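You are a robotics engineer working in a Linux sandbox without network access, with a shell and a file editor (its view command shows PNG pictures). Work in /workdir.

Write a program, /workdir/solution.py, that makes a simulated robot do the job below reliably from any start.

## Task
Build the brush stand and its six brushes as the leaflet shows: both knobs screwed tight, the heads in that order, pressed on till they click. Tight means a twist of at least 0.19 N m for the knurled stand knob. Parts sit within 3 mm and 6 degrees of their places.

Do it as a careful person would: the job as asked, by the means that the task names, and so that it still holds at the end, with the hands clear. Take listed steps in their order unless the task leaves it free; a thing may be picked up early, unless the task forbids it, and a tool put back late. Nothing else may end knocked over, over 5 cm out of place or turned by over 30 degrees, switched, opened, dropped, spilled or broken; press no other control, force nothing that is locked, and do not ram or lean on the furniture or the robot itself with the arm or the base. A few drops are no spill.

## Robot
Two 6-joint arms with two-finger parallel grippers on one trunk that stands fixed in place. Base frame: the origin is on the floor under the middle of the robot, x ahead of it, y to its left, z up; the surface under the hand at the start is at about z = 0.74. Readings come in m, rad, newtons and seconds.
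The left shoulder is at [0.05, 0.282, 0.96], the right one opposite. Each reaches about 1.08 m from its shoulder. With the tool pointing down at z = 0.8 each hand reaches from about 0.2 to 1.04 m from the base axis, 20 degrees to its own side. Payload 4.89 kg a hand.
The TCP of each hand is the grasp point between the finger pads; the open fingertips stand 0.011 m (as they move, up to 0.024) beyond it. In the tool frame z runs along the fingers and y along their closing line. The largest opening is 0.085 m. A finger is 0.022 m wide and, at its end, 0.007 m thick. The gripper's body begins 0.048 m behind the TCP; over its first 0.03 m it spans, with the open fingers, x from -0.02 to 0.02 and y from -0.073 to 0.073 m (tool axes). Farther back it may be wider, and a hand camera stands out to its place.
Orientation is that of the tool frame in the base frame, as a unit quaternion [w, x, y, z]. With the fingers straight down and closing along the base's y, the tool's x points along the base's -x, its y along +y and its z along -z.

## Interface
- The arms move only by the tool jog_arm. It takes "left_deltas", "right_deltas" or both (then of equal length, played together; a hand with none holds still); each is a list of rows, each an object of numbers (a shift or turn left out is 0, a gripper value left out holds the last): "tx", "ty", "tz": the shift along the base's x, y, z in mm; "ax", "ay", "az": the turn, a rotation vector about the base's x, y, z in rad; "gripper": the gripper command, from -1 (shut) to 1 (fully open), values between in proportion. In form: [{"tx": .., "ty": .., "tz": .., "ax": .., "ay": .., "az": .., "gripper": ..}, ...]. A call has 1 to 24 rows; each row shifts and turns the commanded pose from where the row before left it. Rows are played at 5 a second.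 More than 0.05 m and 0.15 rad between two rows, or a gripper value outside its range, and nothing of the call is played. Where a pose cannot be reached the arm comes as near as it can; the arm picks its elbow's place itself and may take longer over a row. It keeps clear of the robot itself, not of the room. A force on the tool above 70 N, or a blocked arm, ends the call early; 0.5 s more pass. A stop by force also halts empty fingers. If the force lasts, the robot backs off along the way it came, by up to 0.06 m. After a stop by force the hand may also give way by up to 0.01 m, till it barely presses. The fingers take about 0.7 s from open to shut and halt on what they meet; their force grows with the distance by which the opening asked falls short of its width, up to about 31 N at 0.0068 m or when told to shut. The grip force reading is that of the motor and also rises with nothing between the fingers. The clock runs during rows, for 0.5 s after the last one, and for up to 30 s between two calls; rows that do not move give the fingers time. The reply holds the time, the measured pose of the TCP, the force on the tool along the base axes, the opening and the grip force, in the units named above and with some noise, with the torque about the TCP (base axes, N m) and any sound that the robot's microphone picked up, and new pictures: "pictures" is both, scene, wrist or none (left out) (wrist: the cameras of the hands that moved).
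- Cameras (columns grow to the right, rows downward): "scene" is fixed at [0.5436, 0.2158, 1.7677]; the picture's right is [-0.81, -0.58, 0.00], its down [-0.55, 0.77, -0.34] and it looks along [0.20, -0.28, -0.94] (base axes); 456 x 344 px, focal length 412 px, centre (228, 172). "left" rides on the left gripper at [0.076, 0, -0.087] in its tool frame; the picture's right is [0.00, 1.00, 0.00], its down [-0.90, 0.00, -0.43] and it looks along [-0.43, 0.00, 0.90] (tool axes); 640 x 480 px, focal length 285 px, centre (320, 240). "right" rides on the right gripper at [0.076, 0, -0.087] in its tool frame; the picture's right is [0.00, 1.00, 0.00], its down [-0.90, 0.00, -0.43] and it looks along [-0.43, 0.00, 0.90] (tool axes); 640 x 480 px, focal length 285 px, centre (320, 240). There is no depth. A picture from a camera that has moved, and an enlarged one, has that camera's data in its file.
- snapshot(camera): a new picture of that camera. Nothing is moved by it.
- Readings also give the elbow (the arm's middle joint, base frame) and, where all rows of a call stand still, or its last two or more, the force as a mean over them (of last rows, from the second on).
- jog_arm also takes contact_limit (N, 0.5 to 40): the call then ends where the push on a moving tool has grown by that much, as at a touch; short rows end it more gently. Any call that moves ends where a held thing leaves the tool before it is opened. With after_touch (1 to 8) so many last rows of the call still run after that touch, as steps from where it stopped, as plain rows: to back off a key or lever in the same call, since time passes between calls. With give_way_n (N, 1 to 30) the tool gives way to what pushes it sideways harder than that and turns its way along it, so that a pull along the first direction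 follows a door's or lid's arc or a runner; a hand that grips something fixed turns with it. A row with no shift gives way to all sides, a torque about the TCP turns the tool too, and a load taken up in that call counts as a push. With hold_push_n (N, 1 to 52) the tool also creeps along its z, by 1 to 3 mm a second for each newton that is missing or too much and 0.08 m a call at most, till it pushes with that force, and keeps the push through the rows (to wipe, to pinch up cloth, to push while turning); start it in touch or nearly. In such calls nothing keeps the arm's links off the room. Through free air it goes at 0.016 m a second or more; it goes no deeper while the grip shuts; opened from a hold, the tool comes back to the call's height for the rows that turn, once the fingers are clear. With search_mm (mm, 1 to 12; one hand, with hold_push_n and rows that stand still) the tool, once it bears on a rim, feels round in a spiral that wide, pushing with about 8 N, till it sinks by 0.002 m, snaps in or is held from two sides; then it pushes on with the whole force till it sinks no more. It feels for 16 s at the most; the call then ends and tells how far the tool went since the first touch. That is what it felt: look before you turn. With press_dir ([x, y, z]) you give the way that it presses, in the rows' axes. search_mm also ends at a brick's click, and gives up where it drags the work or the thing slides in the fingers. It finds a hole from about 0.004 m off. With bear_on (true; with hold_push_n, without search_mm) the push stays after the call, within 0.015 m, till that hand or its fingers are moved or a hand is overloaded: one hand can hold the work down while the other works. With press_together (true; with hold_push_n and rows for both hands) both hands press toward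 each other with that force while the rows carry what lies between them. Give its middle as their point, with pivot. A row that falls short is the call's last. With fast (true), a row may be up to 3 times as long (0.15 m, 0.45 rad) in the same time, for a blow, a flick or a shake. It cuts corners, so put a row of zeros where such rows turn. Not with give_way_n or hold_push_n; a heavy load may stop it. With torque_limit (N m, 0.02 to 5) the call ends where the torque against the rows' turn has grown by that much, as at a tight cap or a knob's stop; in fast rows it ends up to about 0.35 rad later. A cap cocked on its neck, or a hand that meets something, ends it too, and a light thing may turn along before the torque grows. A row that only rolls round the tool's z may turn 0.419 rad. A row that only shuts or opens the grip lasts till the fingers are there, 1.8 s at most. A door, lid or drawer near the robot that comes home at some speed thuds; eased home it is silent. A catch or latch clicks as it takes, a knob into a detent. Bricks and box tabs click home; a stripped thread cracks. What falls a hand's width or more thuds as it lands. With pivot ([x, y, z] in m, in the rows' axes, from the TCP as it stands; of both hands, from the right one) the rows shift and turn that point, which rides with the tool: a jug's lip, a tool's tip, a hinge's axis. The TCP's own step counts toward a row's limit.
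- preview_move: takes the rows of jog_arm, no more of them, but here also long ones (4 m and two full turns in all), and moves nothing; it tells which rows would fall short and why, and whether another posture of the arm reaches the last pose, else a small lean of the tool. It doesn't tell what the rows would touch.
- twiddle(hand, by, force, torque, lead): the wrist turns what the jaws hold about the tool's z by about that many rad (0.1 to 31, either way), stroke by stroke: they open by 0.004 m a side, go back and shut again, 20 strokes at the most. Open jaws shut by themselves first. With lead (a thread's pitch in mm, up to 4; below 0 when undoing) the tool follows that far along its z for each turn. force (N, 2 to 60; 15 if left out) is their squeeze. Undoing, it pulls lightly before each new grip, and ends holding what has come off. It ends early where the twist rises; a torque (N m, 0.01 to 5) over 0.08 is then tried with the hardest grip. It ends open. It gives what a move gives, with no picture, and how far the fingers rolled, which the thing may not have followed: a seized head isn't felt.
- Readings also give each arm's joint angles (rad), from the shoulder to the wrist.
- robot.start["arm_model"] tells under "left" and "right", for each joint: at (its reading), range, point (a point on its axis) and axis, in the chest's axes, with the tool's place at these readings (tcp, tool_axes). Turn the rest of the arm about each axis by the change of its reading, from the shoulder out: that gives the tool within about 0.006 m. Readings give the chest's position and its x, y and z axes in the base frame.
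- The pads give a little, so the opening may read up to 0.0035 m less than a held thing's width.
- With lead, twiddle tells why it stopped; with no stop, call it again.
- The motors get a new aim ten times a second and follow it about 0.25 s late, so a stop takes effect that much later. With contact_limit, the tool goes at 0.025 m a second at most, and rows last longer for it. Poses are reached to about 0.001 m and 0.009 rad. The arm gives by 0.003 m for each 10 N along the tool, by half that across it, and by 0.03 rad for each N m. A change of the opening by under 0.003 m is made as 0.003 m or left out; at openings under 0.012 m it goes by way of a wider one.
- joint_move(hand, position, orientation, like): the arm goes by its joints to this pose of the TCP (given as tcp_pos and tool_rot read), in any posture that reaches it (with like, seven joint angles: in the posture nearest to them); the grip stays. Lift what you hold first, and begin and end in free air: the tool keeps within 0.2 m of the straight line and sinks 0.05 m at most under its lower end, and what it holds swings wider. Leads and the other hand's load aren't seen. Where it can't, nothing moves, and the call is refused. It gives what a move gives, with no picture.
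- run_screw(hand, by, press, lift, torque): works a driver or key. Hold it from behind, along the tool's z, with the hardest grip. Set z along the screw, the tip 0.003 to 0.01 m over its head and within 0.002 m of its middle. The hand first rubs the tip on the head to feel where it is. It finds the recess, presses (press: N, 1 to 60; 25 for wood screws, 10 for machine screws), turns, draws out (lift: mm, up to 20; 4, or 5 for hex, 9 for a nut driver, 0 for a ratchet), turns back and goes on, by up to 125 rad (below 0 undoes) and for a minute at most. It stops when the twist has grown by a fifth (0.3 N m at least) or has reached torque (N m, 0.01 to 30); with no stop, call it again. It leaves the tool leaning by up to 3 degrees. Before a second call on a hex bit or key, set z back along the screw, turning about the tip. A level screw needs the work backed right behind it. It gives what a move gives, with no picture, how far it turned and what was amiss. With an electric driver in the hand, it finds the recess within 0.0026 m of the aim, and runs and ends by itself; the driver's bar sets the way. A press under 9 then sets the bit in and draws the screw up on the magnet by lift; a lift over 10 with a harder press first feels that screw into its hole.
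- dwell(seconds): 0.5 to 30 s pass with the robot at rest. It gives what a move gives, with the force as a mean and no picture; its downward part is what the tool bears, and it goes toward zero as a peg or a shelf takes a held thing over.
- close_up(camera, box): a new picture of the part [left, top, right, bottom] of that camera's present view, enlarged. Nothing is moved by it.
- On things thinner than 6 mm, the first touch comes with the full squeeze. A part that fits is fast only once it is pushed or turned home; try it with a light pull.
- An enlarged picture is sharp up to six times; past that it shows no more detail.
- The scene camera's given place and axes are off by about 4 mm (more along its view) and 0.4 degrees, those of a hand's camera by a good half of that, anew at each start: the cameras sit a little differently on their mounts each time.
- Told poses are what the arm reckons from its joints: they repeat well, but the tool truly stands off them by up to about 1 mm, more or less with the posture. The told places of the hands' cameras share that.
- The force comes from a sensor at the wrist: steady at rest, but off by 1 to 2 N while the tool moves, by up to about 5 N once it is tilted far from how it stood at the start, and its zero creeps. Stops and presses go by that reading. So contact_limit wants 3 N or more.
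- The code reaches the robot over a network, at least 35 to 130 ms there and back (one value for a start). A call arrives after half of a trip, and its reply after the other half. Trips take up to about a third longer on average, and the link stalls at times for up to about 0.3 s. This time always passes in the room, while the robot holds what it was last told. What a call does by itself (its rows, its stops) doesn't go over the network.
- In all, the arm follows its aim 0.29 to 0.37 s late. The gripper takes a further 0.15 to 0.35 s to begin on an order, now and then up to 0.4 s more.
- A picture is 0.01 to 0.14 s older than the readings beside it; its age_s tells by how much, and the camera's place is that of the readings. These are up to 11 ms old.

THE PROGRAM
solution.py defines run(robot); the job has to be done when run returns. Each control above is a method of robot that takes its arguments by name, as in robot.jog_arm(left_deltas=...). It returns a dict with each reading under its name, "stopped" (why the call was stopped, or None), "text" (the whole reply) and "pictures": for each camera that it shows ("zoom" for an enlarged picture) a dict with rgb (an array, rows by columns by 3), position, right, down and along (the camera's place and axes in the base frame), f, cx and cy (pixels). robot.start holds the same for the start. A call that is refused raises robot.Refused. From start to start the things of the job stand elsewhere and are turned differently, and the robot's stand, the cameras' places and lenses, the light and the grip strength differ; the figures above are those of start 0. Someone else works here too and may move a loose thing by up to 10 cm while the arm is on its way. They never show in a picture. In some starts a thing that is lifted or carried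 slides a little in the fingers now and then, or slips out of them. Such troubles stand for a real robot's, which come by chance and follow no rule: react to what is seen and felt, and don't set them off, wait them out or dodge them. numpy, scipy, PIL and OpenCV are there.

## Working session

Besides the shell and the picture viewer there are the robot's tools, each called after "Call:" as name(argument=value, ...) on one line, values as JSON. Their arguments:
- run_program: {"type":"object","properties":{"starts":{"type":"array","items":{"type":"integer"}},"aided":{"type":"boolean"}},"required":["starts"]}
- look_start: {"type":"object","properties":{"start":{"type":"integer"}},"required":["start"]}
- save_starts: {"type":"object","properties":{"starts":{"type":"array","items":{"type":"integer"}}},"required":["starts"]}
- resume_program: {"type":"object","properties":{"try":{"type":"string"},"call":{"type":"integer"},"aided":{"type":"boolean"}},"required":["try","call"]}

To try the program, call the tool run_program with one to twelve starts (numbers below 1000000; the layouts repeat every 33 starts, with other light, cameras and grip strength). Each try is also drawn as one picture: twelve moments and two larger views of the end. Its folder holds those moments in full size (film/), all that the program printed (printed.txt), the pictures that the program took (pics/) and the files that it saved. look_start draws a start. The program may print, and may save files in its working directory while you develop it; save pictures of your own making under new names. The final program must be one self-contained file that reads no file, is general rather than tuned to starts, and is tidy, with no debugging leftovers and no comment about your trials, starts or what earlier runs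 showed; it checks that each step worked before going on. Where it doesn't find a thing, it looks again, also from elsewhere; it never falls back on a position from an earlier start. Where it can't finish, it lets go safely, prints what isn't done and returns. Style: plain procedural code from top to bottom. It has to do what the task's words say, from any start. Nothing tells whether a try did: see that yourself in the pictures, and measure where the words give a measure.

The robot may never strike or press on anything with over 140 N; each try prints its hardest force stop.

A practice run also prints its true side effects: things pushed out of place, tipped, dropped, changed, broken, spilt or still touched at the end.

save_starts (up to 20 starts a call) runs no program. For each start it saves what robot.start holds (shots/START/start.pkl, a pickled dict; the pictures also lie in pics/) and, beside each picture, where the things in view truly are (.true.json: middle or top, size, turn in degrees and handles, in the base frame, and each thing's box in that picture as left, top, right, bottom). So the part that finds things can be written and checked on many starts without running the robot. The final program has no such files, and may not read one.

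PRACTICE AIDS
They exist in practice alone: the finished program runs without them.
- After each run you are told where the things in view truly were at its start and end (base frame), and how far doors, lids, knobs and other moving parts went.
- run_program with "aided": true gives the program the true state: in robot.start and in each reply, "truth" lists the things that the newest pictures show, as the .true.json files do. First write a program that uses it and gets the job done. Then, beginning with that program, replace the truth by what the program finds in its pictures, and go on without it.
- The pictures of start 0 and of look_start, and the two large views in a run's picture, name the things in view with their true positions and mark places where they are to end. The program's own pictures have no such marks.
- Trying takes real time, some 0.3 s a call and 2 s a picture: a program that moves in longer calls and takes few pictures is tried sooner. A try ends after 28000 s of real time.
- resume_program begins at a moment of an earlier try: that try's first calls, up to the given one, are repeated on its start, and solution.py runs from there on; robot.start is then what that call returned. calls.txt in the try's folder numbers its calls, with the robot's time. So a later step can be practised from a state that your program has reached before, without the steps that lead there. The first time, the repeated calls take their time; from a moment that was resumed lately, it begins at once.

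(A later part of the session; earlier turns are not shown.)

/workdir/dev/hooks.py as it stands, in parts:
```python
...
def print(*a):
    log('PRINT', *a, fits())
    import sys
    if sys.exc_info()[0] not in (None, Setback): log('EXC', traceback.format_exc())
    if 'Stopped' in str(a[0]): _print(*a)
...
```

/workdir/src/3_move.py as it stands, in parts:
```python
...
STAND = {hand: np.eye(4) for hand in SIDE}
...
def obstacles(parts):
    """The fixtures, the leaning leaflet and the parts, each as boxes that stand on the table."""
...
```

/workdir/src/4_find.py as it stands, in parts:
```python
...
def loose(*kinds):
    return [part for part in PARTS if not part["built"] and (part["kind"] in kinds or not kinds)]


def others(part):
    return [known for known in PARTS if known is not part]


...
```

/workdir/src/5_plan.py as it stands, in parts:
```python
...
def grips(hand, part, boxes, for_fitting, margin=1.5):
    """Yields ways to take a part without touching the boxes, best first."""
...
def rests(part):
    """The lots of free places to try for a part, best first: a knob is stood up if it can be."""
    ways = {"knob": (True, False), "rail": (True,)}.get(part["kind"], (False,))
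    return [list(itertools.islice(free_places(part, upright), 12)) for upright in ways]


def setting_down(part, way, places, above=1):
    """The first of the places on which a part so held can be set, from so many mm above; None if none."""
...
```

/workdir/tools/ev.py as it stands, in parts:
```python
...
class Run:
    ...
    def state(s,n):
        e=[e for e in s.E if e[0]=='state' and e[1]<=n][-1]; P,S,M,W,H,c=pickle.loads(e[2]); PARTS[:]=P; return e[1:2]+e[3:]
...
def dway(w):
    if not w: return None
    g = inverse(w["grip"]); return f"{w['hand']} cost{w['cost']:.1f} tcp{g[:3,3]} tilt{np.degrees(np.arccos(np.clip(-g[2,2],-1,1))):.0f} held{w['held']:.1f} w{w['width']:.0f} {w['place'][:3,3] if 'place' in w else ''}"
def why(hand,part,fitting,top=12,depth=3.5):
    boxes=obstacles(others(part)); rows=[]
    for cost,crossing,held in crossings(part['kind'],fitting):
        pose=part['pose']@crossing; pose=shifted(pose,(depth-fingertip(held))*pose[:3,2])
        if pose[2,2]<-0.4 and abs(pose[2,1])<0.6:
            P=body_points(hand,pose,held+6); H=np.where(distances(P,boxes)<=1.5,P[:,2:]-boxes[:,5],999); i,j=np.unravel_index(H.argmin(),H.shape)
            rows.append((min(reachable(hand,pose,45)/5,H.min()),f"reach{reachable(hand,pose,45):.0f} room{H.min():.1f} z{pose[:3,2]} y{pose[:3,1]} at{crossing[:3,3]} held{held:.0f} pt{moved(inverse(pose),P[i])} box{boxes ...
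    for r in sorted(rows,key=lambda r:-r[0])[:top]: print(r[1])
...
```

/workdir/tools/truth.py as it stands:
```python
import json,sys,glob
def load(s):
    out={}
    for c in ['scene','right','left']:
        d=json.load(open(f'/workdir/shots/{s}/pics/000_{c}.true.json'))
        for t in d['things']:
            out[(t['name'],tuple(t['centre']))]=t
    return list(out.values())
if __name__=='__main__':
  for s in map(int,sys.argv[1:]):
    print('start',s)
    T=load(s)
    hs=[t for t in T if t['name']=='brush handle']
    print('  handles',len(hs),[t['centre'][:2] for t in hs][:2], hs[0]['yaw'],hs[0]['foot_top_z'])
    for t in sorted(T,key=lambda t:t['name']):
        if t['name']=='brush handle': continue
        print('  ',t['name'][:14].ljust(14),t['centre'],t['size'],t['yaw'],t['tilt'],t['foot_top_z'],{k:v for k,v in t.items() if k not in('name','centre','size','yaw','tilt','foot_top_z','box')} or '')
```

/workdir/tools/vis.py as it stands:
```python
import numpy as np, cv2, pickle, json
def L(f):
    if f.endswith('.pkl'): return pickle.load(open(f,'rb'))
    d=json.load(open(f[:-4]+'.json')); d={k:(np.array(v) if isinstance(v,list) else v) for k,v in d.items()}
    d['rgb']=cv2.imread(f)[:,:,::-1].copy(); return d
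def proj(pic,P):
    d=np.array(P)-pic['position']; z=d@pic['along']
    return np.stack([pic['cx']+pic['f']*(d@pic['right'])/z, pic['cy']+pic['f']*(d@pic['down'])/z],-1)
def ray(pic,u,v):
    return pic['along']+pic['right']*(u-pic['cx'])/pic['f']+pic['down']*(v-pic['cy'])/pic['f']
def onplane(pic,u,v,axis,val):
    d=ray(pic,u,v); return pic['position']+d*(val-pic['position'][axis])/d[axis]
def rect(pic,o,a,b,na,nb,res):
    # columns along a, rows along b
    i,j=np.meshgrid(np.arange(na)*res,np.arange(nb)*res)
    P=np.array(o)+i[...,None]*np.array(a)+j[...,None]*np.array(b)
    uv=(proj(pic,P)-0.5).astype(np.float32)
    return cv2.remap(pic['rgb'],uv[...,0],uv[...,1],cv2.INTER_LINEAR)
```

```bash
cd /workdir; awk '$1>=780 && $1<=863' runs/044_start37/log.txt | cut -c1-190; echo; awk '$1>=848' runs/044_start402/log.txt | cut -c1-170
```

```text
 783   1542  side concealer head ['0.90', '0.90'] [-1.2 -0.   0.8] swing1.6
 787   1548  press -> [   0.2 -109.9   90.1] h127 l0.4 F[-2.4  1.2  3.9] open15.5 
 787   1548  PRINT forced no click concealer head
 794   1558  inspect -> left concealer head True 0.90 [   0.2 -109.8   91.4] h7 l13.3 
 794   1558 PRINT Setback: the concealer head does not sit as it should 
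 794   1558 recover 
 794   1558 fit concealer head y-110 ======
 794   1558  press_home right
 809   1578   bear_down -> 158.5:4 157.8:6 157.3:9 157.0:12 156.8:14 156.5:17 156.3:20 156.1:23 155.9:25 155.6:28 155.4:32 155.3:35 
 816   1589  inspect -> right concealer head True 0.94 [  -0.5 -110.    91.8] h15 l18.6 
 816   1589 PRINT Setback: the concealer head does not sit as it should 
 816   1589 recover 
 816   1589 fit concealer head y-110 ======
 816   1589  press_home right
 830   1605    HEARD heard: thud
 830   1605   bear_down -> 157.4:3 156.7:6 156.4:8 156.0:12 155.8:14 155.4:17 155.0:20 154.8:22 154.5:25 153.8:26 153.3:30 133.8:0 
 835   1611  inspect -> right concealer head False 0.00 [  -0.5 -110.    91.8] h15 l18.6 
 840   1624  inspect -> left concealer head False 0.00 [  -0.5 -110.    91.8] h15 l18.6 
 840   1624 PRINT Setback: the concealer head does not sit as it should 
 840   1624 recover 
 840   1624 fit concealer head y-110 ======
 845   1636  inspect -> right concealer head False 0.00 [  -0.5 -110.    91.8] h15 l18.6 
 845   1636  search concealer head [   3.9 -108.9  105. ]
 857   1640  search -> ['[ 125.4 -102.7  -11.9] h176 l86.6'] cpu4.9
 857   1640 PRINT Setback: the concealer head was not where it had been 
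 857   1640 recover 
 857   1640 fit concealer head y-110 ======
 857   1640  plan_fitting -> ['left', 'right'] None 
 861   1654  inspect -> right concealer head True 0.96 [ 127.8 -103.   -11.2] h175 l93.8 
 861   1654  plan_fitting -> ['right'] None 
 861   1654  plan_fitting -> ['left'] None 
 861   1654  get_at concealer head
 861   1654   plan_shifting -> concealer head ['left', 'right'] None cpu11.2
 861   1654   plan_shifting -> concealer head ['right'] None cpu7.8
 861   1654   plan_shifting -> concealer head ['left'] None cpu3.3
 861   1654   plan_pushing -> concealer head None 
 861   1654 PRINT Setback: the concealer head cannot be got at 
 861   1654 recover 
 863   1688 fit concealer head y-110 ======
 863   1688  plan_fitting -> ['left', 'right'] None 

 848   1783  inspect -> right blending head True 0.93 [  0.2 -66.   85.2] h158 l0.9 
 848   1783 fit -> True cpu3.2
 848   1783 fit concealer head y-110 ======
 852   1791  inspect -> right concealer head True 0.93 [-161.8  -32.1  -11.4] h-93 l93.2 
 852   1791  plan_fitting -> ['right'] right cost0.7 tcp[-21.    0.   16.3] tilt66 held15.8 w30 
 856   1797   inspect -> right handle True 0.89 [   0.9 -109.8  -10.7] h141 l0.2 
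 856   1797  sighted -> [   0.6 -109.6   85. ] h0 l0.0 
 861   1809  grasp -> 0.95[ 0.4  0.  -0. ]0.0 open16.0 tool[-163.3  -49.4    9.1] z[  3.1  45.7 -88.9] y[99.8 -5.8  0.5] 
 863   1810  grip  0.70[ 0.  -0.   1.8]0.0 
 864   1814  STOP jog_arm stopped in row 12 (right hand): the held thing left the tool; the commanded pose is now the measured one | 
 864   1814  SHORT right [ 70.6 -30.6  33.6] tool[-91.5 -79.   97.5] z[ 56.4  27.4 -77.9] y[47.  66.9 57.6] reach63
 864   1814 PRINT Setback: the right hand was stopped: stopped in row 12 (right hand): the held thing left the tool; the commanded pose is now the measured one 
 864   1814 recover 
 864   1814 fit concealer head y-110 ======
 868   1819  inspect -> right concealer head False 0.00 [-80.8 -67.6  75.6] h-62 l57.0 
 868   1819  search concealer head [-75.3 -78.   83.2]
 879   1821  search -> ['[-45.  -27.4 -11.8] h-104 l86.7'] cpu4.7
 879   1821 PRINT Setback: the concealer head was not where it had been 
 879   1821 recover 
 879   1821 fit concealer head y-110 ======
 879   1821  plan_fitting -> ['left', 'right'] None 
 883   1835  inspect -> right concealer head True 0.83 [-45.5 -26.6 -10.5] h-100 l94.7 
 883   1835  plan_fitting -> ['right'] None 
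 883   1835  plan_fitting -> ['left'] None 
 883   1835  get_at concealer head
 883   1835   plan_shifting -> concealer head ['left', 'right'] None cpu27.7
 883   1835   plan_shifting -> concealer head ['right'] None cpu16.7
 883   1835   plan_shifting -> concealer head ['left'] None cpu10.5
 883   1835   plan_pushing -> concealer head ('left', array([-47.3, -85.2,  30. ]), array([-6.5, 24.1,  0. ])) cpu14.8
 883   1835   push concealer head left [-6.5 24.1  0. ]
 889   1882 fit -> False cpu92.5
 889   1882 fit concealer head y-110 ======
 889   1882  plan_fitting -> ['left', 'right'] None 
 894   1896  inspect -> right concealer head True 0.84 [-45.5 -26.7 -10.4] h-100 l94.9 
 894   1896  plan_fitting -> ['right'] None 
 894   1896  plan_fitting -> ['left'] None 
 894   1896  get_at concealer head
 894   1896   plan_shifting -> concealer head ['left', 'right'] None cpu26.3
 894   1896   plan_shifting -> concealer head ['right'] None cpu17.0
 894   1896   plan_shifting -> concealer head ['left'] None cpu10.1
 894   1896   plan_pushing -> concealer head ('left', array([-47.3, -85.3,  30. ]), array([-11.6,  43.5,   0. ])) cpu26.1
 894   1896   push concealer head left [-11.6  43.5   0. ]
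 900   1944 fit -> False cpu101.5
 900   1944 fit concealer head y-110 ======
 900   1944  plan_fitting -> ['left', 'right'] None 
 905   1958  inspect -> right concealer head False 0.00 [-56.4  16.6 -10.4] h-100 l94.9 
 905   1958  search concealer head [-58.7   2.8 -11.6]
 918   1961  search -> ['[-44.8 -27.3 -12.6] h-105 l83.6'] cpu5.2
 918   1961 PRINT Setback: the concealer head was not where it had been 
 918   1961 recover 
 918   1961 fit concealer head y-110 ======
 918   1961  plan_fitting -> ['left', 'right'] None 
 922   1976  inspect -> right concealer head True 0.83 [-45.7 -26.6 -10.5] h-100 l94.7 
 922   1976  plan_fitting -> ['right'] None 
 922   1976  plan_fitting -> ['left'] None 
 922   1976  get_at concealer head
 922   1976   plan_shifting -> concealer head ['left', 'right'] None cpu26.2
 922   1976   plan_shifting -> concealer head ['right'] None cpu16.9
 922   1976   plan_shifting -> concealer head ['left'] None cpu10.1
 922   1976   plan_pushing -> concealer head ('left', array([-47.6, -85.3,  30. ]), array([-6.5, 24.1,  0. ])) cpu15.0
 922   1976   push concealer head left [-6.5 24.1  0. ]
 928   2022 fit -> False cpu91.2
 928   2022 fit concealer head y-110 ======
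 928   2022  plan_fitting -> ['left', 'right'] None 
 933   2035  inspect -> right concealer head True 0.84 [-45.4 -26.5 -11. ] h-99 l94.9 
 933   2035  plan_fitting -> ['right'] None 
 933   2035  plan_fitting -> ['left'] None 
 933   2035  get_at concealer head
 933   2035   plan_shifting -> concealer head ['left', 'right'] None cpu24.3
 933   2035   plan_shifting -> concealer head ['right'] None cpu16.1
 933   2035   plan_shifting -> concealer head ['left'] None cpu9.2
 933   2035   plan_pushing -> concealer head ('left', array([-47.6,  -2.9,  30. ]), array([-11.6, -43.5,   0. ])) cpu23.3
 933   2035   push concealer head left [-11.6 -43.5   0. ]
 939   2083 fit -> False cpu91.8
 939   2083 fit concealer head y-110 ======
 939   2083  plan_fitting -> ['left', 'right'] None 
 944   2095  inspect -> right concealer head False 0.39 [-57.1 -70.1 -11. ] h-99 l94.9 
 944   2095  search concealer head [-59.3 -83.8 -12.2]
 958   2099  search -> ['[-45.3 -27.3 -11.5] h-103 l88.0'] cpu6.5
 958   2099 PRINT Setback: the concealer head was not where it had been 
 958   2099 recover 
 958   2099 fit concealer head y-110 ======
 958   2099  plan_fitting -> ['left', 'right'] None 
 962   2115  inspect -> right concealer head True 0.83 [-45.6 -26.6 -10.7] h-100 l94.9 
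 962   2115  plan_fitting -> ['right'] None 
 962   2115  plan_fitting -> ['left'] None 
 962   2115  get_at concealer head
 962   2115   plan_shifting -> concealer head ['left', 'right'] None cpu27.3
 962   2115   plan_shifting -> concealer head ['right'] None cpu18.9
 962   2115   plan_shifting -> concealer head ['left'] None cpu10.5
 962   2115   plan_pushing -> concealer head ('left', array([-47.4, -85.1,  30. ]), array([-25.9,  96.6,   0. ])) cpu51.6
 962   2115   push concealer head left [-25.9  96.6   0. ]
 969   2167 fit -> False cpu132.8
 969   2167 fit concealer head y-110 ======
 969   2167  plan_fitting -> ['left', 'right'] None 
 974   2181  inspect -> right concealer head False 0.00 [-71.5  69.5 -10.7] h-100 l94.9 
 974   2181  search concealer head [-73.9  55.8 -11.9]
 989   2183  search -> ['[-44.1 -26.4 -12.8] h-108 l82.4'] cpu6.4
 989   2183 PRINT Setback: the concealer head was not where it had been 
 989   2183 recover 
 990   2195 PRINT Stopped. Not done: concealer head 
 990   2195 END
```

```bash
cd /workdir; cat > /tmp/a.py <<'E'
exec(open('/workdir/tools/ev.py').read().split("if __name__")[0])
r=Run('044_start46'); print(r.state(270))
p=loose('knob')[0]; print(p['pose'][:3,3],p['pose'][:3,2], STAND['right'][:3,3])
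for q in loose(): print(q['kind'],q['pose'][:3,3],q['pose'][:3,2])
why('right',p,False,10)
boxes=obstacles(others(p))
for m in (1.5,.5):
  W=list(itertools.islice(grips('right',p,boxes,False,m),30)); print(m,len(W))
  for w in W[:6]: print(dway(w), [setting_down(p,w,pl,1) is not None for pl in rests(p)])
E
python3 /tmp/a.py; cat dev/mc.py
```

```text
(269, 'knob', np.float64(155.0))
[  44.04 -373.93  -25.38] [-0.   -1.    0.08] [816.44   0.12 777.88]
handle [-50. 250. -20.] [0. 0. 1.]
handle [-50. 310. -20.] [0. 0. 1.]
handle [ 10. 250. -20.] [0. 0. 1.]
handle [ 10. 310. -20.] [0. 0. 1.]
handle [ 70. 250. -20.] [0. 0. 1.]
handle [ 70. 310. -20.] [0. 0. 1.]
blending head [-217.57  129.39  -29.2 ] [ 0.18 -0.98 -0.01]
blusher head [-43.49 -15.62 -13.03] [-0.88  0.46  0.14]
buffing head [-109.19 -135.93  -12.91] [-0.94  0.32  0.13]
powder head [-78.3  -23.47 -13.69] [-0.15 -0.97  0.19]
highlighter head [-141.29  332.59  -12.47] [ 0.01 -0.99  0.1 ]
knob [  44.04 -373.93  -25.38] [-0.   -1.    0.08]
knob [  44.05 -373.92  -25.38] [-0.   -1.    0.07]
concealer head [-180.02  -74.57  -12.06] [ 1.   -0.    0.09]
reach116 room5.5 z[ 0.    0.51 -0.86] y[ 1. -0.  0.] at[ 0.  0. 14.] held26 pt[-11.    16.    23.53] box[   0.    0. 2000. 2000.    0.  -38.]
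reach105 room5.5 z[ 0.    0.51 -0.86] y[-1.  0. -0.] at[ 0.  0. 14.] held26 pt[11.   16.   23.53] box[   0.    0. 2000. 2000.    0.  -38.]
reach110 room4.3 z[ 0.    0.65 -0.76] y[ 1. -0.  0.] at[ 0.  0. 14.] held26 pt[-11.    16.    23.53] box[   0.    0. 2000. 2000.    0.  -38.]
reach95 room4.3 z[ 0.    0.65 -0.76] y[-1.  0. -0.] at[ 0.  0. 14.] held26 pt[11.   16.   23.53] box[   0.    0. 2000. 2000.    0.  -38.]
reach94 room2.9 z[ 0.    0.82 -0.57] y[ 1. -0.  0.] at[ 0.  0. 14.] held26 pt[-11.    16.    23.53] box[   0.    0. 2000. 2000.    0.  -38.]
reach119 room2.8 z[-0.   -0.08 -1.  ] y[ 1. -0.  0.] at[0. 0. 9.] held26 pt[11.  16.  12.2] box[-30.   0. 171. 370.   0. -20.]
reach119 room2.8 z[-0.   -0.08 -1.  ] y[-1.  0.  0.] at[0. 0. 9.] held26 pt[-11.  -29.   12.2] box[-30.   0. 171. 370.   0. -20.]
reach70 room0.2 z[-0.17 -0.08 -0.98] y[ 0.98 -0.02 -0.17] at[0. 0. 9.] held26 pt[ 11.   -16.    17.53] box[-30.   0. 171. 370.   0. -20.]
reach70 room0.2 z[-0.17 -0.08 -0.98] y[-0.98  0.02  0.17] at[0. 0. 9.] held26 pt[-11.    16.    17.53] box[-30.   0. 171. 370.   0. -20.]
reach74 room0.1 z[-0.14  0.51 -0.85] y[ 0.98 -0.02 -0.17] at[ 0.  0. 14.] held26 pt[  5.5 -16.   12.2] box[  44.03 -385.89    0.      0.     12.75  -11.78]
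1.5 0
0.5 0
exec(open('/workdir/tools/ev.py').read().split("if __name__")[0])
import time
rng=np.random.default_rng(int(sys.argv[1])); out=[]
def settle(kind):
    while True:
        xy=np.array([rng.uniform(-250,185),rng.uniform(-450,450)]); g=ground(np.append(xy,0))
        up=kind=='knob' and rng.random()<0.7
        rmax=SHAPES[kind]['corners'][:,0].max()
        if up: pose=resting(kind,np.append(xy,g+9),leaning(0,180*(rng.random()<0.15)))
        elif kind=='knob': pose=resting(kind,np.append(xy,g+12.75),leaning(rng.uniform(0,360),90))
        else:
            lean=90-np.degrees(np.arctan((rmax-7.9)/48)) if kind in HEADS else 90
            pose=resting(kind,np.append(xy,g+(7.9+14*np.cos(np.radians(lean)) if kind in HEADS else rmax)),leaning(rng.uniform(0,360) if kind!='post' else rng.uniform(0,360),lean))
        m,r=beads(kind); walls=obstacles(PARTS); walls=walls[walls[:,5]>g+2]
        for k in range(30):
            P=moved(pose,m); D=distances(P,walls)-r[:,None]; i,j=np.unravel_index(D.argmin(),D.shape)
            if D.min()>-0.2: break
            e=0.01; grad=np.array([distances(P[i:i+1]+e*a,walls[j:j+1])[0,0]-distances(P[i:i+1],walls[j:j+1])[0,0] for a in (X,Y)])
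            if np.linalg.norm(grad)<1e-6: break
            pose=shifted(pose,np.append(unit(grad),0)*min(-D.min(),3))
        if D.min()>-0.2 and all(ground(p)==g for p in P[[0,-1]]) and P[:,0].min()>-250: return pose,D.min()
for k in range(int(sys.argv[2])):
    y0=rng.uniform(-100,100)
    for h in SIDE: STAND[h]=pose_of((816,y0,778))
    built=rng.random()<0.4; kind=rng.choice(HEADS+['knob','knob']+['post','handle']*(1 if rng.random()<.5 else 0))
    if built and kind in HEADS: PARTS[:]=[{'kind':a,'pose':p,'built':True,'score':1} for a,p in steps()[:11+HEADS.index(kind)]]
    else: built=False; PARTS[:]=[{'kind':a,'pose':pose_of(p),'built':False,'score':1} for a,p in RACKED]
    pose,gap=settle(kind); part={'kind':kind,'pose':pose,'built':False,'score':1}; PARTS.append(part); t=time.process_time()
    target=[p for a,p in steps() if a==kind][0]
    res='fit' if plan_fitting(part,target,SIDE) else 'shift' if plan_shifting(part,SIDE) else 'push' if plan_pushing(part) else 'NONE'
    print(res,kind[:4],'built' if built else '',round(y0),centre(part).round(),pose[:3,2].round(2),f'gap{gap:.0f} {time.process_time()-t:.0f}s',flush=True)
    out.append((res,y0,list(PARTS))); pickle.dump(out,open(f'/workdir/dev/mc{sys.argv[1]}.pk','wb'))
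```

```bash
cd /workdir; python3 tools/ev.py 044_start46 2 0.8 261 263; cat tools/off.py; ls runs/044_start46
```

```text
import sys,glob,pickle; sys.path.insert(0,'/workdir/tools')
import numpy as np, cv2
from vis import L
from truth import load
for f in sorted(glob.glob('/workdir/src/[0-9]_*.py')): exec(compile(open(f).read(),f,'exec'))
np.set_printoptions(precision=2,suppress=True,linewidth=170)
def mk(raw,white,origin,opening=85):
    rgb=raw['rgb'].astype(np.float32)/np.float32(white)
    told=pose_of(np.array(raw['position'])*1000,Rotation.from_matrix(np.column_stack([raw['right'],raw['down'],raw['along']])).as_matrix())
    return dict(rgb=rgb,hsv=cv2.cvtColor(cv2.GaussianBlur(rgb,(0,0),0.8),cv2.COLOR_RGB2HSV),maps={},told=told,camera=shifted(told,-np.array(origin)),f=raw['f'],centre=np.array([raw['cx'],raw['cy']]),opening=opening)
def draw(pic,items,scale=1):
    im=np.clip(pic['rgb'][:,:,::-1]*190,0,255).astype(np.uint8); im=cv2.resize(im,None,fx=scale,fy=scale)
    for kind,pose in items:
        pl=inverse(pic['camera'])@pose
        for c,p,n in outline(pic,kind,pl):
            for u in project(pic,moved(pl,p))*scale: cv2.circle(im,(int(u[0]*16-8),int(u[1]*16-8)),16,(0,255,0) if c in('gold','rose','copper','walnut','marble') else (0,0,255),-1,cv2.LINE_AA,4)
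    return im
def mont(ims,cols,sc,out='/workdir/v/m.png'):
    ims=[cv2.resize(i,(int(640*sc),int(480*sc)),interpolation=cv2.INTER_AREA) for i in ims]
    while len(ims)%cols: ims.append(np.zeros_like(ims[0]))
    cv2.imwrite(out,np.vstack([np.hstack(ims[i:i+cols]) for i in range(0,len(ims),cols)]))
def y0of(s): return [t for t in load(s) if 'rail' in t['name']][0]['centre'][1]*1000
def whiteof(raws,origin):
    P=np.array([[x,y,0] for x in (-28,-20,-14,14,22) for y in np.linspace(-140,140,60)]); w=[]
    for r in raws:
        p=mk(r,1,origin); q=moved(inverse(p['camera']),P); q=q[in_view(p,q)]
        if len(q): w.append(sample(p['rgb'],project(p,q)))
    return np.percentile(np.vstack(w),70,axis=0)
def loadpics(run):
    P=pickle.load(open(f'/workdir/runs/{run}/pics.pk','rb'))
    for p in P: p['raw']=p['raw'].astype(np.float32)
    return P
def bgr(p): return p['raw'][:,:,::-1].astype(np.uint8)
def loadrun(run):
    P,S,M,W=pickle.load(open(f'/workdir/runs/{run}/pics.pk','rb'))
    STAND.update(S); MOUNT.update(M); WHITE.update(W)
    return P
def dev(p):
    q={'holding':False}|p; q['raw']=p['raw'].astype(np.float32); return develop(q)
def topmap(parts,sc=0.8):
    im=np.full((int(520*sc),int(1080*sc),3),200,np.uint8); f=lambda x,y:(int((540-y)*sc),int((260-x)*sc))
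    for b in FIXTURES:
        if b[4]: cv2.circle(im,f(*b[:2]),int(b[4]*sc),(60,110,160),-1)
        else: cv2.rectangle(im,f(b[0]-b[2],b[1]-b[3]),f(b[0]+b[2],b[1]+b[3]),(170,160,150) if b[5]==MAT else (255,255,255) if b[5]==0 else (110,160,200),-1)
    col={'pow':(40,60,100),'blu':(160,120,230),'buf':(0,0,0),'hig':(235,235,235),'ble':(160,40,110),'con':(140,140,0),'kno':(0,180,230),'han':(170,170,240),'pos':(80,100,190),'rai':(40,60,90)}
    for p in parts:
        m,r=beads(p['kind'])
        for z,q,rr in zip(m[:,2],moved(p['pose'],m),r): cv2.circle(im,f(*q[:2]),int(rr*sc),(0,200,255) if p['kind'] in HEADS and z<27 else col[p['kind'][:3]],-1)
    return im
def setup(run,parts):
    PARTS[:]=[{'kind':k,'pose':pose_of(p),'built':False,'score':1} for k,p in RACKED]
    for p in parts:
        if any(q['kind']==p['kind'] and np.linalg.norm(q['pose'][:3,3]-p['pose'][:3,3])<25 for q in PARTS): continue
        PARTS.append({**p,'pose':levelled(p['kind'],p['pose']),'built':False,'score':1})
    y0=y0of(int(run.split('start')[1]))
    for h in SIDE: STAND[h]=pose_of((816,y0,778))
calls.txt
events.pk
film
film.png
log.txt
pics
printed.txt
solution.py
```

```bash
cd /workdir; head -16 runs/044_start46/log.txt | cut -c1-150; cat src/2_see.py
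```

```text
  21     27  calibrate -> left True [815.6   0.4 778.2] 1.1 [-0.1 -2.   0.8] [174.5 165.6 154. ] 
  79     88  calibrate -> right True [816.4   0.1 777.9] -0.7 [ 2.4 -0.8 -0.9] [148.5 141.8 132.8] 
  96    107   part blending head 0.88 [-218.1  128.6  -30.1] h-75 l85.8
  96    107   part blusher head 0.94 [-43.5 -15.6 -13. ] h152 l81.9
  96    107   part knob 1.00 [  11.9 -290.2  -19.8] h111 l0.3
  96    107   part concealer head 0.86 [ 65.6 -92.1 -10.5] h-106 l92.8
  96    107   part buffing head 0.83 [-109.2 -135.9  -12.9] h161 l82.4
  96    107   part powder head 0.90 [-78.3 -23.5 -13.7] h-98 l79.2
  96    107   part highlighter head 0.85 [-141.3  332.6  -12.5] h-90 l84.1
  96    107   part knob 0.87 [  31.5 -378.1   -7. ] h89 l93.9
  96    107   part knob 1.00 [  43.3 -392.7  -24.5] h89 l94.3
 101    122 inspect -> left blending head True 1.00 [-217.6  129.4  -29.2] h-79 l90.5 
 106    136 inspect -> right concealer head True 0.96 [ 65.8 -92.4 -11.2] h-106 l93.6 
 106    136 get_at concealer head
 106    136  plan_shifting -> concealer head ['left', 'right'] right cost5.2 tcp[-18.4  -0.   22.5] tilt90 held45.0 w59 cpu4.3
 106    136  plan_shifting -> concealer head ['right'] right cost5.2 tcp[-18.4  -0.   22.5] tilt90 held45.0 w59 cpu3.5


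# ---------------------------------------------------------------- Seeing

def colour_map(picture, colour):
    """How well each pixel has the colour, from 0 to 1."""
    if colour not in picture["maps"]:
        hue, saturation, value = cv2.split(picture["hsv"])
        usual, tolerance, pale, rich, dark, bright = COLOURS[colour]
        if colour == "gold":
            # Its reflections are as pale as the wooden racks, but yellower.
            pale = pale - 0.045 * np.clip(hue - 36, 0, 4)
        margins = [(tolerance - abs((hue - usual + 180) % 360 - 180)) / 6, (saturation - pale) / 0.08,
                   (rich - saturation) / 0.08, (value - dark) / 0.08, (bright - value) / 0.12]
        match = np.clip(0.5 + np.min(margins, axis=0), 0, 1)
        if colour == "gold":
            # Glare that gold surrounds is gold, too.
            match = np.maximum(match, binary_fill_holes(cv2.dilate(match, np.ones((5, 5))) > 0.3) & (value > 0.95))
        elif colour == "white":
            # White bristles differ from the table by their dark streaks.
            streaks = cv2.morphologyEx(value, cv2.MORPH_BLACKHAT, np.ones((7, 7))) > 0.04 * value + 0.008
            streaked = np.clip(5 * cv2.GaussianBlur(streaks.astype(np.float32), (0, 0), 3) - 0.5, 0, 1)
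            match = cv2.morphologyEx(match * streaked, cv2.MORPH_CLOSE, np.ones((15, 15)))
        picture["maps"][colour] = match
    return picture["maps"][colour]


def sample(image, pixels):
    grid = (pixels - 0.5).astype(np.float32).reshape(-1, pixels.shape[-2], 2)
    values = cv2.remap(image, grid, None, cv2.INTER_LINEAR, borderMode=cv2.BORDER_REPLICATE)
    return values.reshape(pixels.shape[:-1] + image.shape[2:])


def project(picture, points):
    """Pixels of points given in the camera's axes."""
    return picture["centre"] + picture["f"] * points[..., :2] / np.maximum(points[..., 2:], 1)


def in_view(picture, points):
    """Which of the points, in the camera's axes, are in the picture and not behind a hand."""
    pixels = project(picture, points)
    seen = (points[:, 2] > 20) & np.all((pixels > 3) & (pixels < np.array(picture["rgb"].shape[1::-1]) - 3), axis=1)
    for camera_on_tool, boxes in picture["screens"]:
        rays = points[seen] @ camera_on_tool[:3, :3].T + 1e-9
        ends = np.sort((boxes[:, :, None] - camera_on_tool[:3, 3]) / rays, axis=1)
        enter, leave = ends[:, 0].max(axis=2), ends[:, 1].min(axis=2)
        seen[seen] = ~np.any((enter < leave) & (enter > 0) & (enter < 0.97), axis=0)
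    return seen


def uncovered(picture, kind, pose, points):
    """Which of a part's points are neither in a hole nor behind a fixture that rises above its ground."""
    places, eye, upright = moved(pose, points), picture["camera"][:3, 3], bool(pose[2, 2] > 0.9)
    covers = np.array(FIXTURES + [RAIL_BOX] * (kind == "handle" and upright))
    walls = covers[covers[:, 5] > ground(middle(kind, pose))]
    share = (walls[:, 5] - places[:, 2:]) / (eye[2] - places[:, 2:])
    passing = places[:, None, :2] + share[..., None] * (eye - places)[:, None, :2]
    hidden = np.any(np.all(abs(passing - walls[:, :2]) < walls[:, 2:4], axis=2) & (places[:, 2:] < walls[:, 5] - 3), axis=1)
    if kind in ("post", "handle") and upright:
        hidden |= np.any((distances(places, covers) <= 0) & (places[:, 2:] < covers[:, 5] + 2), axis=1)
    return ~hidden


def hull_samples(picture, placing, corners):
    """Points round a convex body's outline, their outward directions in the picture, and the outline's sides."""
    pixels = project(picture, moved(placing, corners))
    ring = cv2.convexHull(pixels.astype(np.float32), returnPoints=False)[:, 0]
    ring = np.append(ring, ring[0])
    sides = np.diff(pixels[ring], axis=0) + 1e-9
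    outward = unit(sides[:, ::-1] * (1, -1))
    walked = np.append(0, np.cumsum(np.linalg.norm(sides, axis=1)))
    count = int(np.clip(walked[-1] * np.linalg.norm(placing[:3, 3]) / picture["f"] / 1.2, 16, 200))
    stops = (np.arange(count) + 0.5) * walked[-1] / count
    points = np.column_stack([np.interp(stops, walked, corners[ring, k]) for k in range(3)])
    return points, outward[np.searchsorted(walked, stops) - 1], (outward, np.sum(outward * pixels[ring[:-1]], axis=1))


def outline(picture, kind, placing):
    """The edges that a part so placed before the camera shows, as (colour, points, directions away from it)."""
    shape, eye = SHAPES[kind], inverse(placing)[:3, 3]
    hulls = [hull_samples(picture, placing, corners) for _, corners in shape["pieces"]]
    colours = [colour for colour, _ in shape["pieces"]]
    remote = [max(corners[:, 2].min() - eye[2], eye[2] - corners[:, 2].max()) for _, corners in shape["pieces"]]
    edges = {}
    for i, (points, outward, _) in enumerate(hulls):
        beyond = project(picture, moved(placing, points)) + outward
        keep = np.ones(len(points), bool)
        for j, (_, _, (sides, limits)) in enumerate(hulls):
            covered = np.all(beyond @ sides.T < limits, axis=1)
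            if j != i and (remote[j] < remote[i] or colours[j] == colours[i]):
                keep &= ~covered
            elif j != i:
                edges.setdefault(colours[j], []).append((points[covered], -outward[covered]))
        edges.setdefault(colours[i], []).append((points[keep], outward[keep]))
    for side, corners in shape["holes"]:
        if side * unit(eye - corners[0])[2] > 0.12:
            points, outward, _ = hull_samples(picture, placing, corners)
            edges.setdefault(shape["colours"][0], []).append((points, -outward))
    shown = []
    for colour, lots in edges.items():
        points, outward = map(np.vstack, zip(*lots))
        seen = in_view(picture, moved(placing, points))
        if kind == "handle" and picture["holding"]:
            seen &= points[:, 2] < 60
        elif kind != "base" and not picture["holding"]:
            seen &= uncovered(picture, kind, picture["camera"] @ placing, points)
        if seen.sum() > 5:
            shown.append((colour, points[seen], outward[seen]))
    return shown


def edge_offsets(picture, colour, pixels, outward, reach):
    """Per edge point: how many pixels outward the colour's true edge lies, and how plain it is."""
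    offsets = np.arange(-16, 17) * max(reach / 11, 0.5)
    along = outward[:, ::-1] * (1, -1)
    grid = pixels[:, None] + offsets[:, None] * outward[:, None]
    match = sample(colour_map(picture, colour), grid)
    shade = np.mean([sample(picture["rgb"], grid + k * along[:, None]) for k in (-1.5, 0, 1.5)], axis=0)
    sums = np.cumsum(match, axis=1)
    step = (2 * sums[:, 4:-4] - match[:, 4:-4] - sums[:, 8:] - sums[:, :-8] + match[:, :-8]) / 4
    change = np.linalg.norm(shade[:, 5:-3] - shade[:, 3:-5], axis=2)
    strength = change * (0.1 + np.maximum(step, 0)) * np.exp(-0.5 * (offsets[4:-4] / max(reach * 0.7, 2)) ** 2) + 1e-6
    near = abs(np.arange(25) - strength.argmax(axis=1)[:, None]) <= 2
    weight = near * strength ** 3
    best = strength.max(axis=1)
    return weight @ offsets[4:-4] / weight.sum(axis=1), best / (best + 0.03)


def fit_edges(kind, pictures, placing, spread, reach, x):
    """Finds the numbers x, expected within their spread of zero, for which placing(x, picture) lays the part's edges
    on those in the pictures. Edges are sought within reach mm at first, then ever nearer; all may be a little swollen."""
    x, prior = np.append(x, 0), 1 / np.square([*spread, 0.1])
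    for span in np.geomspace(reach, 0.4, 9):
        normal, right = np.diag(prior), -x * prior
        for picture in pictures:
            now = placing(x, picture)
            nudged = [placing(x + step, picture) for step in 1e-4 * np.eye(len(x))[:-1]]
            for colour, points, outward in outline(picture, kind, now):
                pixels = project(picture, moved(now, points))
                scale = picture["f"] / np.linalg.norm(moved(now, points), axis=1).mean()
                offset, plain = edge_offsets(picture, colour, pixels + x[-1] * scale * outward, outward, span * scale)
                slopes = [np.sum((project(picture, moved(n, points)) - pixels) * outward, axis=1) / 1e-4 for n in nudged]
                slopes = np.array(slopes + [np.full(len(points), scale)])
                noise = max(0.4 * span * scale, 0.6) + scale * (0.8 if colour in BRISTLES else 0.1)
                weight = plain ** 2 / (noise ** 2 + offset ** 2)
                normal += (slopes * weight) @ slopes.T
                right += (slopes * weight) @ offset
        x = x + np.linalg.solve(normal, right)
    return x


def contrast(picture, kind, pose, shifts=np.zeros((1, 2)), depth=1.5):
    """How plainly the part's colours end at its outline, from 0 to 1, for each shift in the picture."""
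    placing = inverse(picture["camera"]) @ pose
    step = depth * scale_at(picture, middle(kind, pose))
    scores = {}
    for colour, points, outward in outline(picture, kind, placing):
        pixels, match = project(picture, moved(placing, points)) + shifts[:, None], colour_map(picture, colour)
        scores[colour] = np.mean(sample(match, pixels - step * outward) * (1 - sample(match, pixels + step * outward)), axis=1)
    needed = SHAPES[kind]["colours"]
    return np.prod([scores.get(colour, np.zeros(len(shifts))) for colour in needed], axis=0) ** (1 / len(needed))


def best_match(picture, kind, poses, span):
    """Of the poses, each shifted across the view by up to span mm: the best contrast, that pose's number, the shift."""
    steps = np.linspace(-span, span, 13)
    shifts, axes = np.array(list(itertools.product(steps, steps))), picture["camera"][:3, :3]
    best = -1, None, None
    for number, pose in enumerate(poses):
        distance = max((middle(kind, pose) - picture["camera"][:3, 3]) @ axes[:, 2], 20)
        scores = contrast(picture, kind, pose, shifts * picture["f"] / distance, max(span / 5, 1.5))
        if scores.max() > best[0]:
            best = scores.max(), number, axes[:, :2] @ shifts[scores.argmax()]
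    return best


def refine(kind, pose, pictures, spread, pivot=None, span=9):
    """The pose fitted to the pictures, and how plainly the part shows there. The spread says how far it may have
    shifted along and turned about the pivot's axes; it is sought within span mm."""
    pivot = pose_of(middle(kind, pose)) if pivot is None else pivot
    axes = pivot[:3, :3]

    def changed(x):
        return pivot @ motion(x) @ inverse(pivot) @ pose

    freest = 3 + np.argmax(spread[3:])
    turns = [np.eye(6)[freest] * share * spread[freest] for share in (0, -0.7, 0.7, -1.4, 1.4, -2.1, 2.1)]
    normal, right, best = np.diag(1 / np.square(spread[:3])), np.zeros(3), (-1, None)
    for picture in pictures:
        score, number, shift = best_match(picture, kind, map(changed, turns), span)
        ray = unit(middle(kind, pose) + shift - picture["camera"][:3, 3]) @ axes
        across = (np.eye(3) - np.outer(ray, ray)) * (3 * score) ** 4
        normal, right, best = normal + across, right + across @ (shift @ axes), max(best, (score, number))
    x = turns[best[1]] + np.append(np.linalg.solve(normal, right), np.zeros(3))
    x = fit_edges(kind, pictures, lambda x, picture: inverse(picture["camera"]) @ changed(x), spread, span / 3, x)
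    return changed(x), np.mean([contrast(picture, kind, changed(x))[0] for picture in pictures])


def hole_on_top(picture, pose):
    """Evidence that a knob's hole is at the end which its pose calls the top: above zero for, below zero against."""
    facing = unit(picture["camera"][:3, 3] - middle("knob", pose)) @ pose[:3, 2]
    rings = [moved(inverse(picture["camera"]) @ pose, round_body((18 * (facing > 0), radius))) for radius in (2.5, 7)]
    inner, outer = (sample(picture["rgb"], project(picture, ring)) for ring in rings)
    difference = np.percentile(np.linalg.norm(inner - outer, axis=1) / np.linalg.norm(outer + 0.01, axis=1), 60)
    return np.clip(difference - 0.1, -0.1, 0.1) * np.sign(facing) * max(abs(facing) - 0.25, 0)


def steel_end(picture, kind, pose):
    """How plainly the steel end of a post or a handle stands out from what is behind it."""
    placing, step = inverse(picture["camera"]) @ pose, scale_at(picture, middle(kind, pose))
    for colour, points, outward in outline(picture, kind, placing):
        if colour == "steel":
            pixels = project(picture, moved(placing, points))
            across = np.array([sample(picture["rgb"], pixels + depth * step * outward) for depth in (-2, -1, 0, 1, 2)])
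            return np.percentile(np.linalg.norm(np.ptp(across, axis=0), axis=1), 35)
    return 0


def end_for_end(kind, pose):
    return pose @ pose_of(SHAPES[kind]["pieces"][0][1][:, 2].max() * Z, turn(Y, 180))


def by_steel_end(kind, pose, score, pictures):
    """A lying post's or handle's pose with the steel end where it shows, and its score in the light of that."""
    if kind not in ("post", "handle") or pose[2, 2] > 0.9:
        return pose, score
    fits = [(pose, score), refine(kind, end_for_end(kind, pose), pictures, LYING_SPREAD, span=6)]
    shows = [np.mean([steel_end(picture, kind, pose) for picture in pictures]) for pose, _ in fits]
    pose, score = fits[np.argmax(shows)]
    return pose, score * min(max(shows) / 0.18, 1.3)


def scale_at(picture, spot):
    """Pixels to the mm at a spot."""
    return picture["f"] / np.linalg.norm(spot - picture["camera"][:3, 3])


def above_ground(picture, ray, height):
    """The place on a ray from the camera that is so high above the ground."""
    eye, level = picture["camera"][:3, 3], MAT
    for _ in range(2):
        place = eye + ray * (level + height - eye[2]) / min(ray[2], -0.01)
        level = ground(place)
    return place


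def patches(picture, colour):
    """The places of a colour's patches in the work area: the thickest spots of gold, or the middles of others."""
    blur = scale_at(picture, picture["camera"][:3, 3] * (1, 1, 0))
    mask = (cv2.GaussianBlur(colour_map(picture, colour), (0, 0), blur) > 0.5).astype(np.uint8)
    thickness, places = cv2.distanceTransform(mask, cv2.DIST_L2, 5), []
    _, labels, _, middles = cv2.connectedComponentsWithStats(mask)
    while 1.5 < thickness.max() < 999:
        _, radius, _, pixel = cv2.minMaxLoc(thickness)
        label = labels[pixel[::-1]]
        where = pixel if colour == "gold" else middles[label]
        place = above_ground(picture, picture["camera"][:3, :3] @ [*(where - picture["centre"]) / picture["f"], 1], 9)
        scale = scale_at(picture, place)
        cv2.circle(thickness, pixel, int(max(radius + 6 * scale, 15 * scale, 4)), 0, -1)
        if colour != "gold":
            thickness[labels == label] = 0
        if radius > 2.6 * scale and distances(place[None], np.array([WORK_AREA]))[0, 0] <= 0:
            places.append(place)
    return places


def attitudes(kind):
    """The ways a part may rest: the height of its middle, and its axes for each heading. Once a search has failed,
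    it may also be propped up on something."""
    if kind == "rail":
        return [(8, [turn(Z, heading) for heading in range(0, 180, 3)])]
    shape, headings = SHAPES[kind], range(0, 180 if kind == "knob" else 360, 10)
    height = shape["width"] / 2 + (kind in HEADS)
    ways = [(height, [leaning(heading, 83 if kind in HEADS else 90) for heading in headings]),
            (shape["middle"], [turn(Z, heading) for heading in range(0, 90, 15 if kind == "post" else 90)])]
    if kind == "buffing head":
        ways.append((shape["size"] - shape["middle"], [turn(Y, 180)]))
    if ROBOT["vain searches"]:
        ways += [(height + rise, [leaning(heading, lean) for heading in headings])
                 for rise, lean in ((3, 65), (6, 40), (14, 112), (20, 135), (RAIL_TOP, 90))]
    return ways


def recognise(picture, kind, place):
    """The part of that kind which best explains the patch at a place, with how plainly and wholly it shows."""
    shape, eye = SHAPES[kind], picture["camera"][:3, 3]
    part, span = {"kind": kind, "score": 0}, max(9, shape["size"] / 8)
    if colour_map(picture, shape["colours"][-1]).sum() < 60 * scale_at(picture, place) ** 2:
        return part
    for height, choices in attitudes(kind):
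        spot = above_ground(picture, place - eye, height)
        score, number, shift = best_match(picture, kind, [resting(kind, spot, axes) for axes in choices], span)
        if score > 0.25:
            pose = resting(kind, above_ground(picture, spot + shift - eye, height), choices[number])
            pose, score = refine(kind, pose, [picture], [5, 5, 0.4, 0.03, 0.03, 0.06], span=span)
            pose, score = by_steel_end(kind, pose, score, [picture])
            score *= in_view(picture, moved(inverse(picture["camera"]) @ pose, shape["corners"])).mean()
            if score > part["score"]:
                part.update(pose=pose, score=score)
    return part
```

View /workdir/v/m.png

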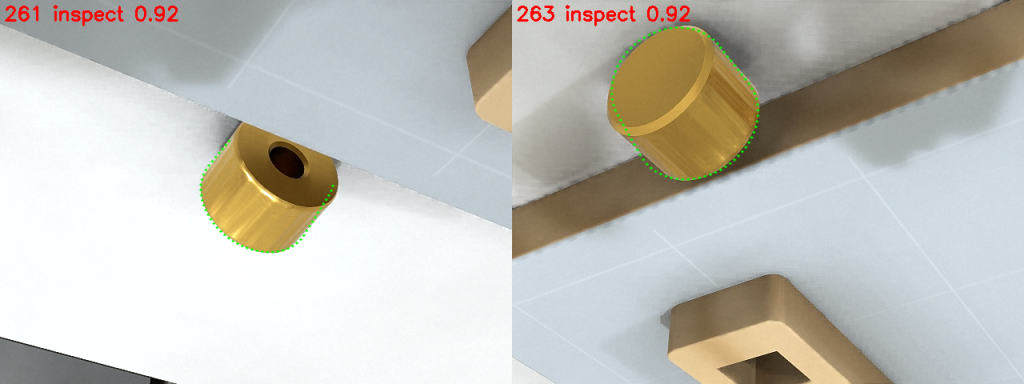

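```bash
cd /workdir; for d in runs/03[0-9]_* runs/04*; do [ -f $d/log.txt ] && awk -v d=$(basename $d) '/held thing left/ && /STOP/ {drop=1} / search [a-z]/ {s=$0} /search -> / {sub(/.*search /,"",s); x=$0; sub(/.*search -> /,"",x); sub(/ cpu.*/,"",x); print d, (drop?"DROP":"move"), s, x; drop=0}' $d/log.txt; done | cut -c1-150 | head -70
```

```text
030_start19 move knob [ -21.5 -352.   -11. ] ['[  29.9 -328.8  -19.9] h-104 l0.2'] 
030_start21 DROP concealer head [-163.3 -119.   105. ] ['[-186.  -121.3  -12.2] h-49 l85.4']
030_start7 move knob [-152.1 -290.4  -11. ] ['[ 152.9 -389.7  -24.9] h120 l92.2', '[-118.6 -340.8  -19.9] h-39 l0.4'] 
034_start33 move knob [ 179.8 -334.5  -29. ] ['[ 163.6 -335.9  -25.2] h172 l89.9'] 
034_start33 move knob [ 154.7 -334.6  -25.2] ['[ 145.6 -336.4  -25.5] h9 l88.4'] 
034_start33 move knob [ 154.5 -335.1  -25.3] ['[ 145.6 -336.5  -25.6] h9 l88.0'] 
034_start33 move knob [ 180.8 -335.3  -26.5] ['[ 163.4 -335.9  -25.2] h172 l90.0'] 
034_start33 move knob [ 154.5 -334.7  -25.2] ['[ 163.7 -335.6  -24.8] h173 l93.1'] 
034_start33 move knob [ 154.8 -334.6  -25.3] ['[ 163.6 -335.9  -24.9] h172 l92.7'] 
034_start33 move knob [ 154.7 -334.7  -25.3] ['[ 163.1 -335.8  -25. ] h172 l92.0'] 
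034_start33 move knob [ 154.2 -334.6  -25.3] ['[ 145.5 -336.7  -25.5] h9 l88.5'] 
034_start36 move post [  72.4 -252.5   28.1] ['[  70. -308.  -20.] h0 l0.0', '[  20.1 -252.1  -12.6] h1 l88.5', '[117.9  27.6 -13.2] h92 l87.5'] 
034_start37 move buffing head [ 0.6 20.6 78.7] ['[-4.6 11.2  6.1] h-11 l79.9']
034_start41 DROP rail [105.4   0.3  77.6] ['[106.6   1.6 -15.3] yaw33.7 z[54.4 20.1]']
034_start41 DROP buffing head [-151.3 -211.2   35.4] ['[-162.4 -175.8  -12.9] h-33 l82.7'] 
034_start43 move post [  72.5 -252.9   22.2] ['[  70. -308.  -20.] h0 l0.0', '[  14.2 -257.1  -12.3] h8 l89.2'] 
034_start46 DROP knob [ -63.9 -292.5   10. ] ['[ -25.8 -308.3  -19.9] h-23 l0.5'] 
034_start46 DROP powder head [-144.4  -18.2   97. ] ['[-186.7  101.6  -13.7] h-73 l79.2'] 
034_start46 DROP powder head [-57.3 105.5  97.3] ['[-95.3 201.4 -13.7] h-177 l79.2'] 
034_start53 move post [  73.2 -253.7   27.2] ['[  70. -308.  -20.] h0 l0.0', '[  17.7 -231.1  -12.6] h-20 l88.7', '[117.7  33.3 -13.2] h92 l87.4', '[1
034_start59 DROP knob [-53.9  35.   73.5] ['[-90.3 -38.5 -19.9] h-63 l1.3']
034_start59 move concealer head [ -75.7 -160.7  -11.1] ['[-105.5 -220.5  -12.2] h-128 l85.5'] 
034_start59 DROP concealer head [-113.8 -231.4   33.1] ['[ -91.5 -199.2  -11.3] h-125 l88.7'] 
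040_start1 move blusher head [  1.5 380.7 -29.1] ['[-31.8 357.9 -12.1] h28 l86.9']
040_start1 move knob [  0.4 155.6  62. ] ['[ 12.8 131.   -0.5] h91 l3.5']
040_start1 move knob [ 12.8 131.6   8.5] ['[ 12.9 131.5  -0.5] h93 l3.3']
040_start36 DROP handle [  9.8 309.8  79.4] ['[ 70. 250. -20.] h0 l0.0', '[ 70. 310. -20.] h0 l0.0', '[  8.1 312.7 -19.4] h-18 l7.2']
040_start36 DROP concealer head [-165.1  -75.4  107. ] ['[-149.4   95.9  -12. ] h-55 l86.4']
040_start41 move knob [-163.6 -133.6  -11. ] ['[-134.1  -70.3  -19.9] h-4 l0.9'] 
040_start41 DROP knob [-21.3 119.6  82. ] ['[-66.5  50.2 -19.9] h-127 l0.7'] 
040_start46 DROP handle [ 70.3 309.5  79.6] ['[ 73.9 310.  -20. ] h-58 l2.8', '[240.5 -97.7 -30. ] h84 l91.1']
040_start59 DROP blusher head [182.  401.9  16.6] ['[100.8 422.4 -31.1] h-56 l81.5']
040_start59 DROP blusher head [109.4 410.9 173.2] ['[231.  411.  -31.1] h-180 l81.6']
041_start46 move buffing head [-122.5 -131.7  147.3] ['[-109.3 -128.4   30.1] h177 l178.7']
042_start341 DROP handle [ 10.4 310.7  79.6] ['[ 70. 250. -20.] h0 l0.0', '[ 70. 310. -20.] h0 l0.0', '[  9.8 310.8 -20. ] h1 l0.2']
042_start342 DROP knob [ -17.9 -186.4   78.2] ['[  -0.4 -205.3  -20. ] h0 l0.0', '[ -34.  -211.8  -19.9] h-62 l0.7'] 
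042_start342 DROP concealer head [-91.4 -46.4 151.9] ['[-142.3   29.5  -11.8] h-26 l86.8']
042_start347 move knob [-165.6 -260.1  -11. ] ['[-174.3 -316.5  -19.9] h-44 l0.9'] 
042_start348 move knob [-100.9 -108.   -11. ] ['[-154.9 -302.   -19.8] h-112 l1.0', '[-124.5  -62.8  -19.9] h8 l1.6'] 
042_start348 DROP blusher head [-164.5  119.8   56.6] ['[-171.5    5.3  -13. ] h84 l82.2']
042_start352 DROP buffing head [-141.8 -128.5   35. ] ['[-167.7 -142.7   30.1] h169 l178.4']
042_start352 move buffing head [-168.1 -142.6   16.1] ['[-110.6 -153.6   30.1] h177 l178.5']
042_start357 DROP handle [ 32.8 152.  119.1] ['[ 70. 310. -20.] h0 l0.0', '[-47.7 204.   -8. ] h7 l93.9'] 
044_start357 DROP concealer head [-83.1 -13.6 138.3] ['[-65.4  60.3 -11.8] h-90 l86.9']
044_start37 move concealer head [   3.9 -108.9  105. ] ['[ 125.4 -102.7  -11.9] h176 l86.6']
044_start402 move blending head [-164.8   26.5  -11.8] ['[-115.   -15.9  -11.6] h-44 l88.3']
044_start402 DROP concealer head [-75.3 -78.   83.2] ['[-45.  -27.4 -11.8] h-104 l86.7']
044_start402 move concealer head [-58.7   2.8 -11.6] ['[-44.8 -27.3 -12.6] h-105 l83.6']
044_start402 move concealer head [-59.3 -83.8 -12.2] ['[-45.3 -27.3 -11.5] h-103 l88.0']
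044_start402 move concealer head [-73.9  55.8 -11.9] ['[-44.1 -26.4 -12.8] h-108 l82.4']
044_start405 DROP highlighter head [-165.6  105.1   -1.4] ['[-194.3   82.1  -12.7] h-92 l83.2']
044_start416 move knob [  18.  -267.8  -11. ] ['[  37.1 -219.7  -19.9] h-4 l1.0'] 
```

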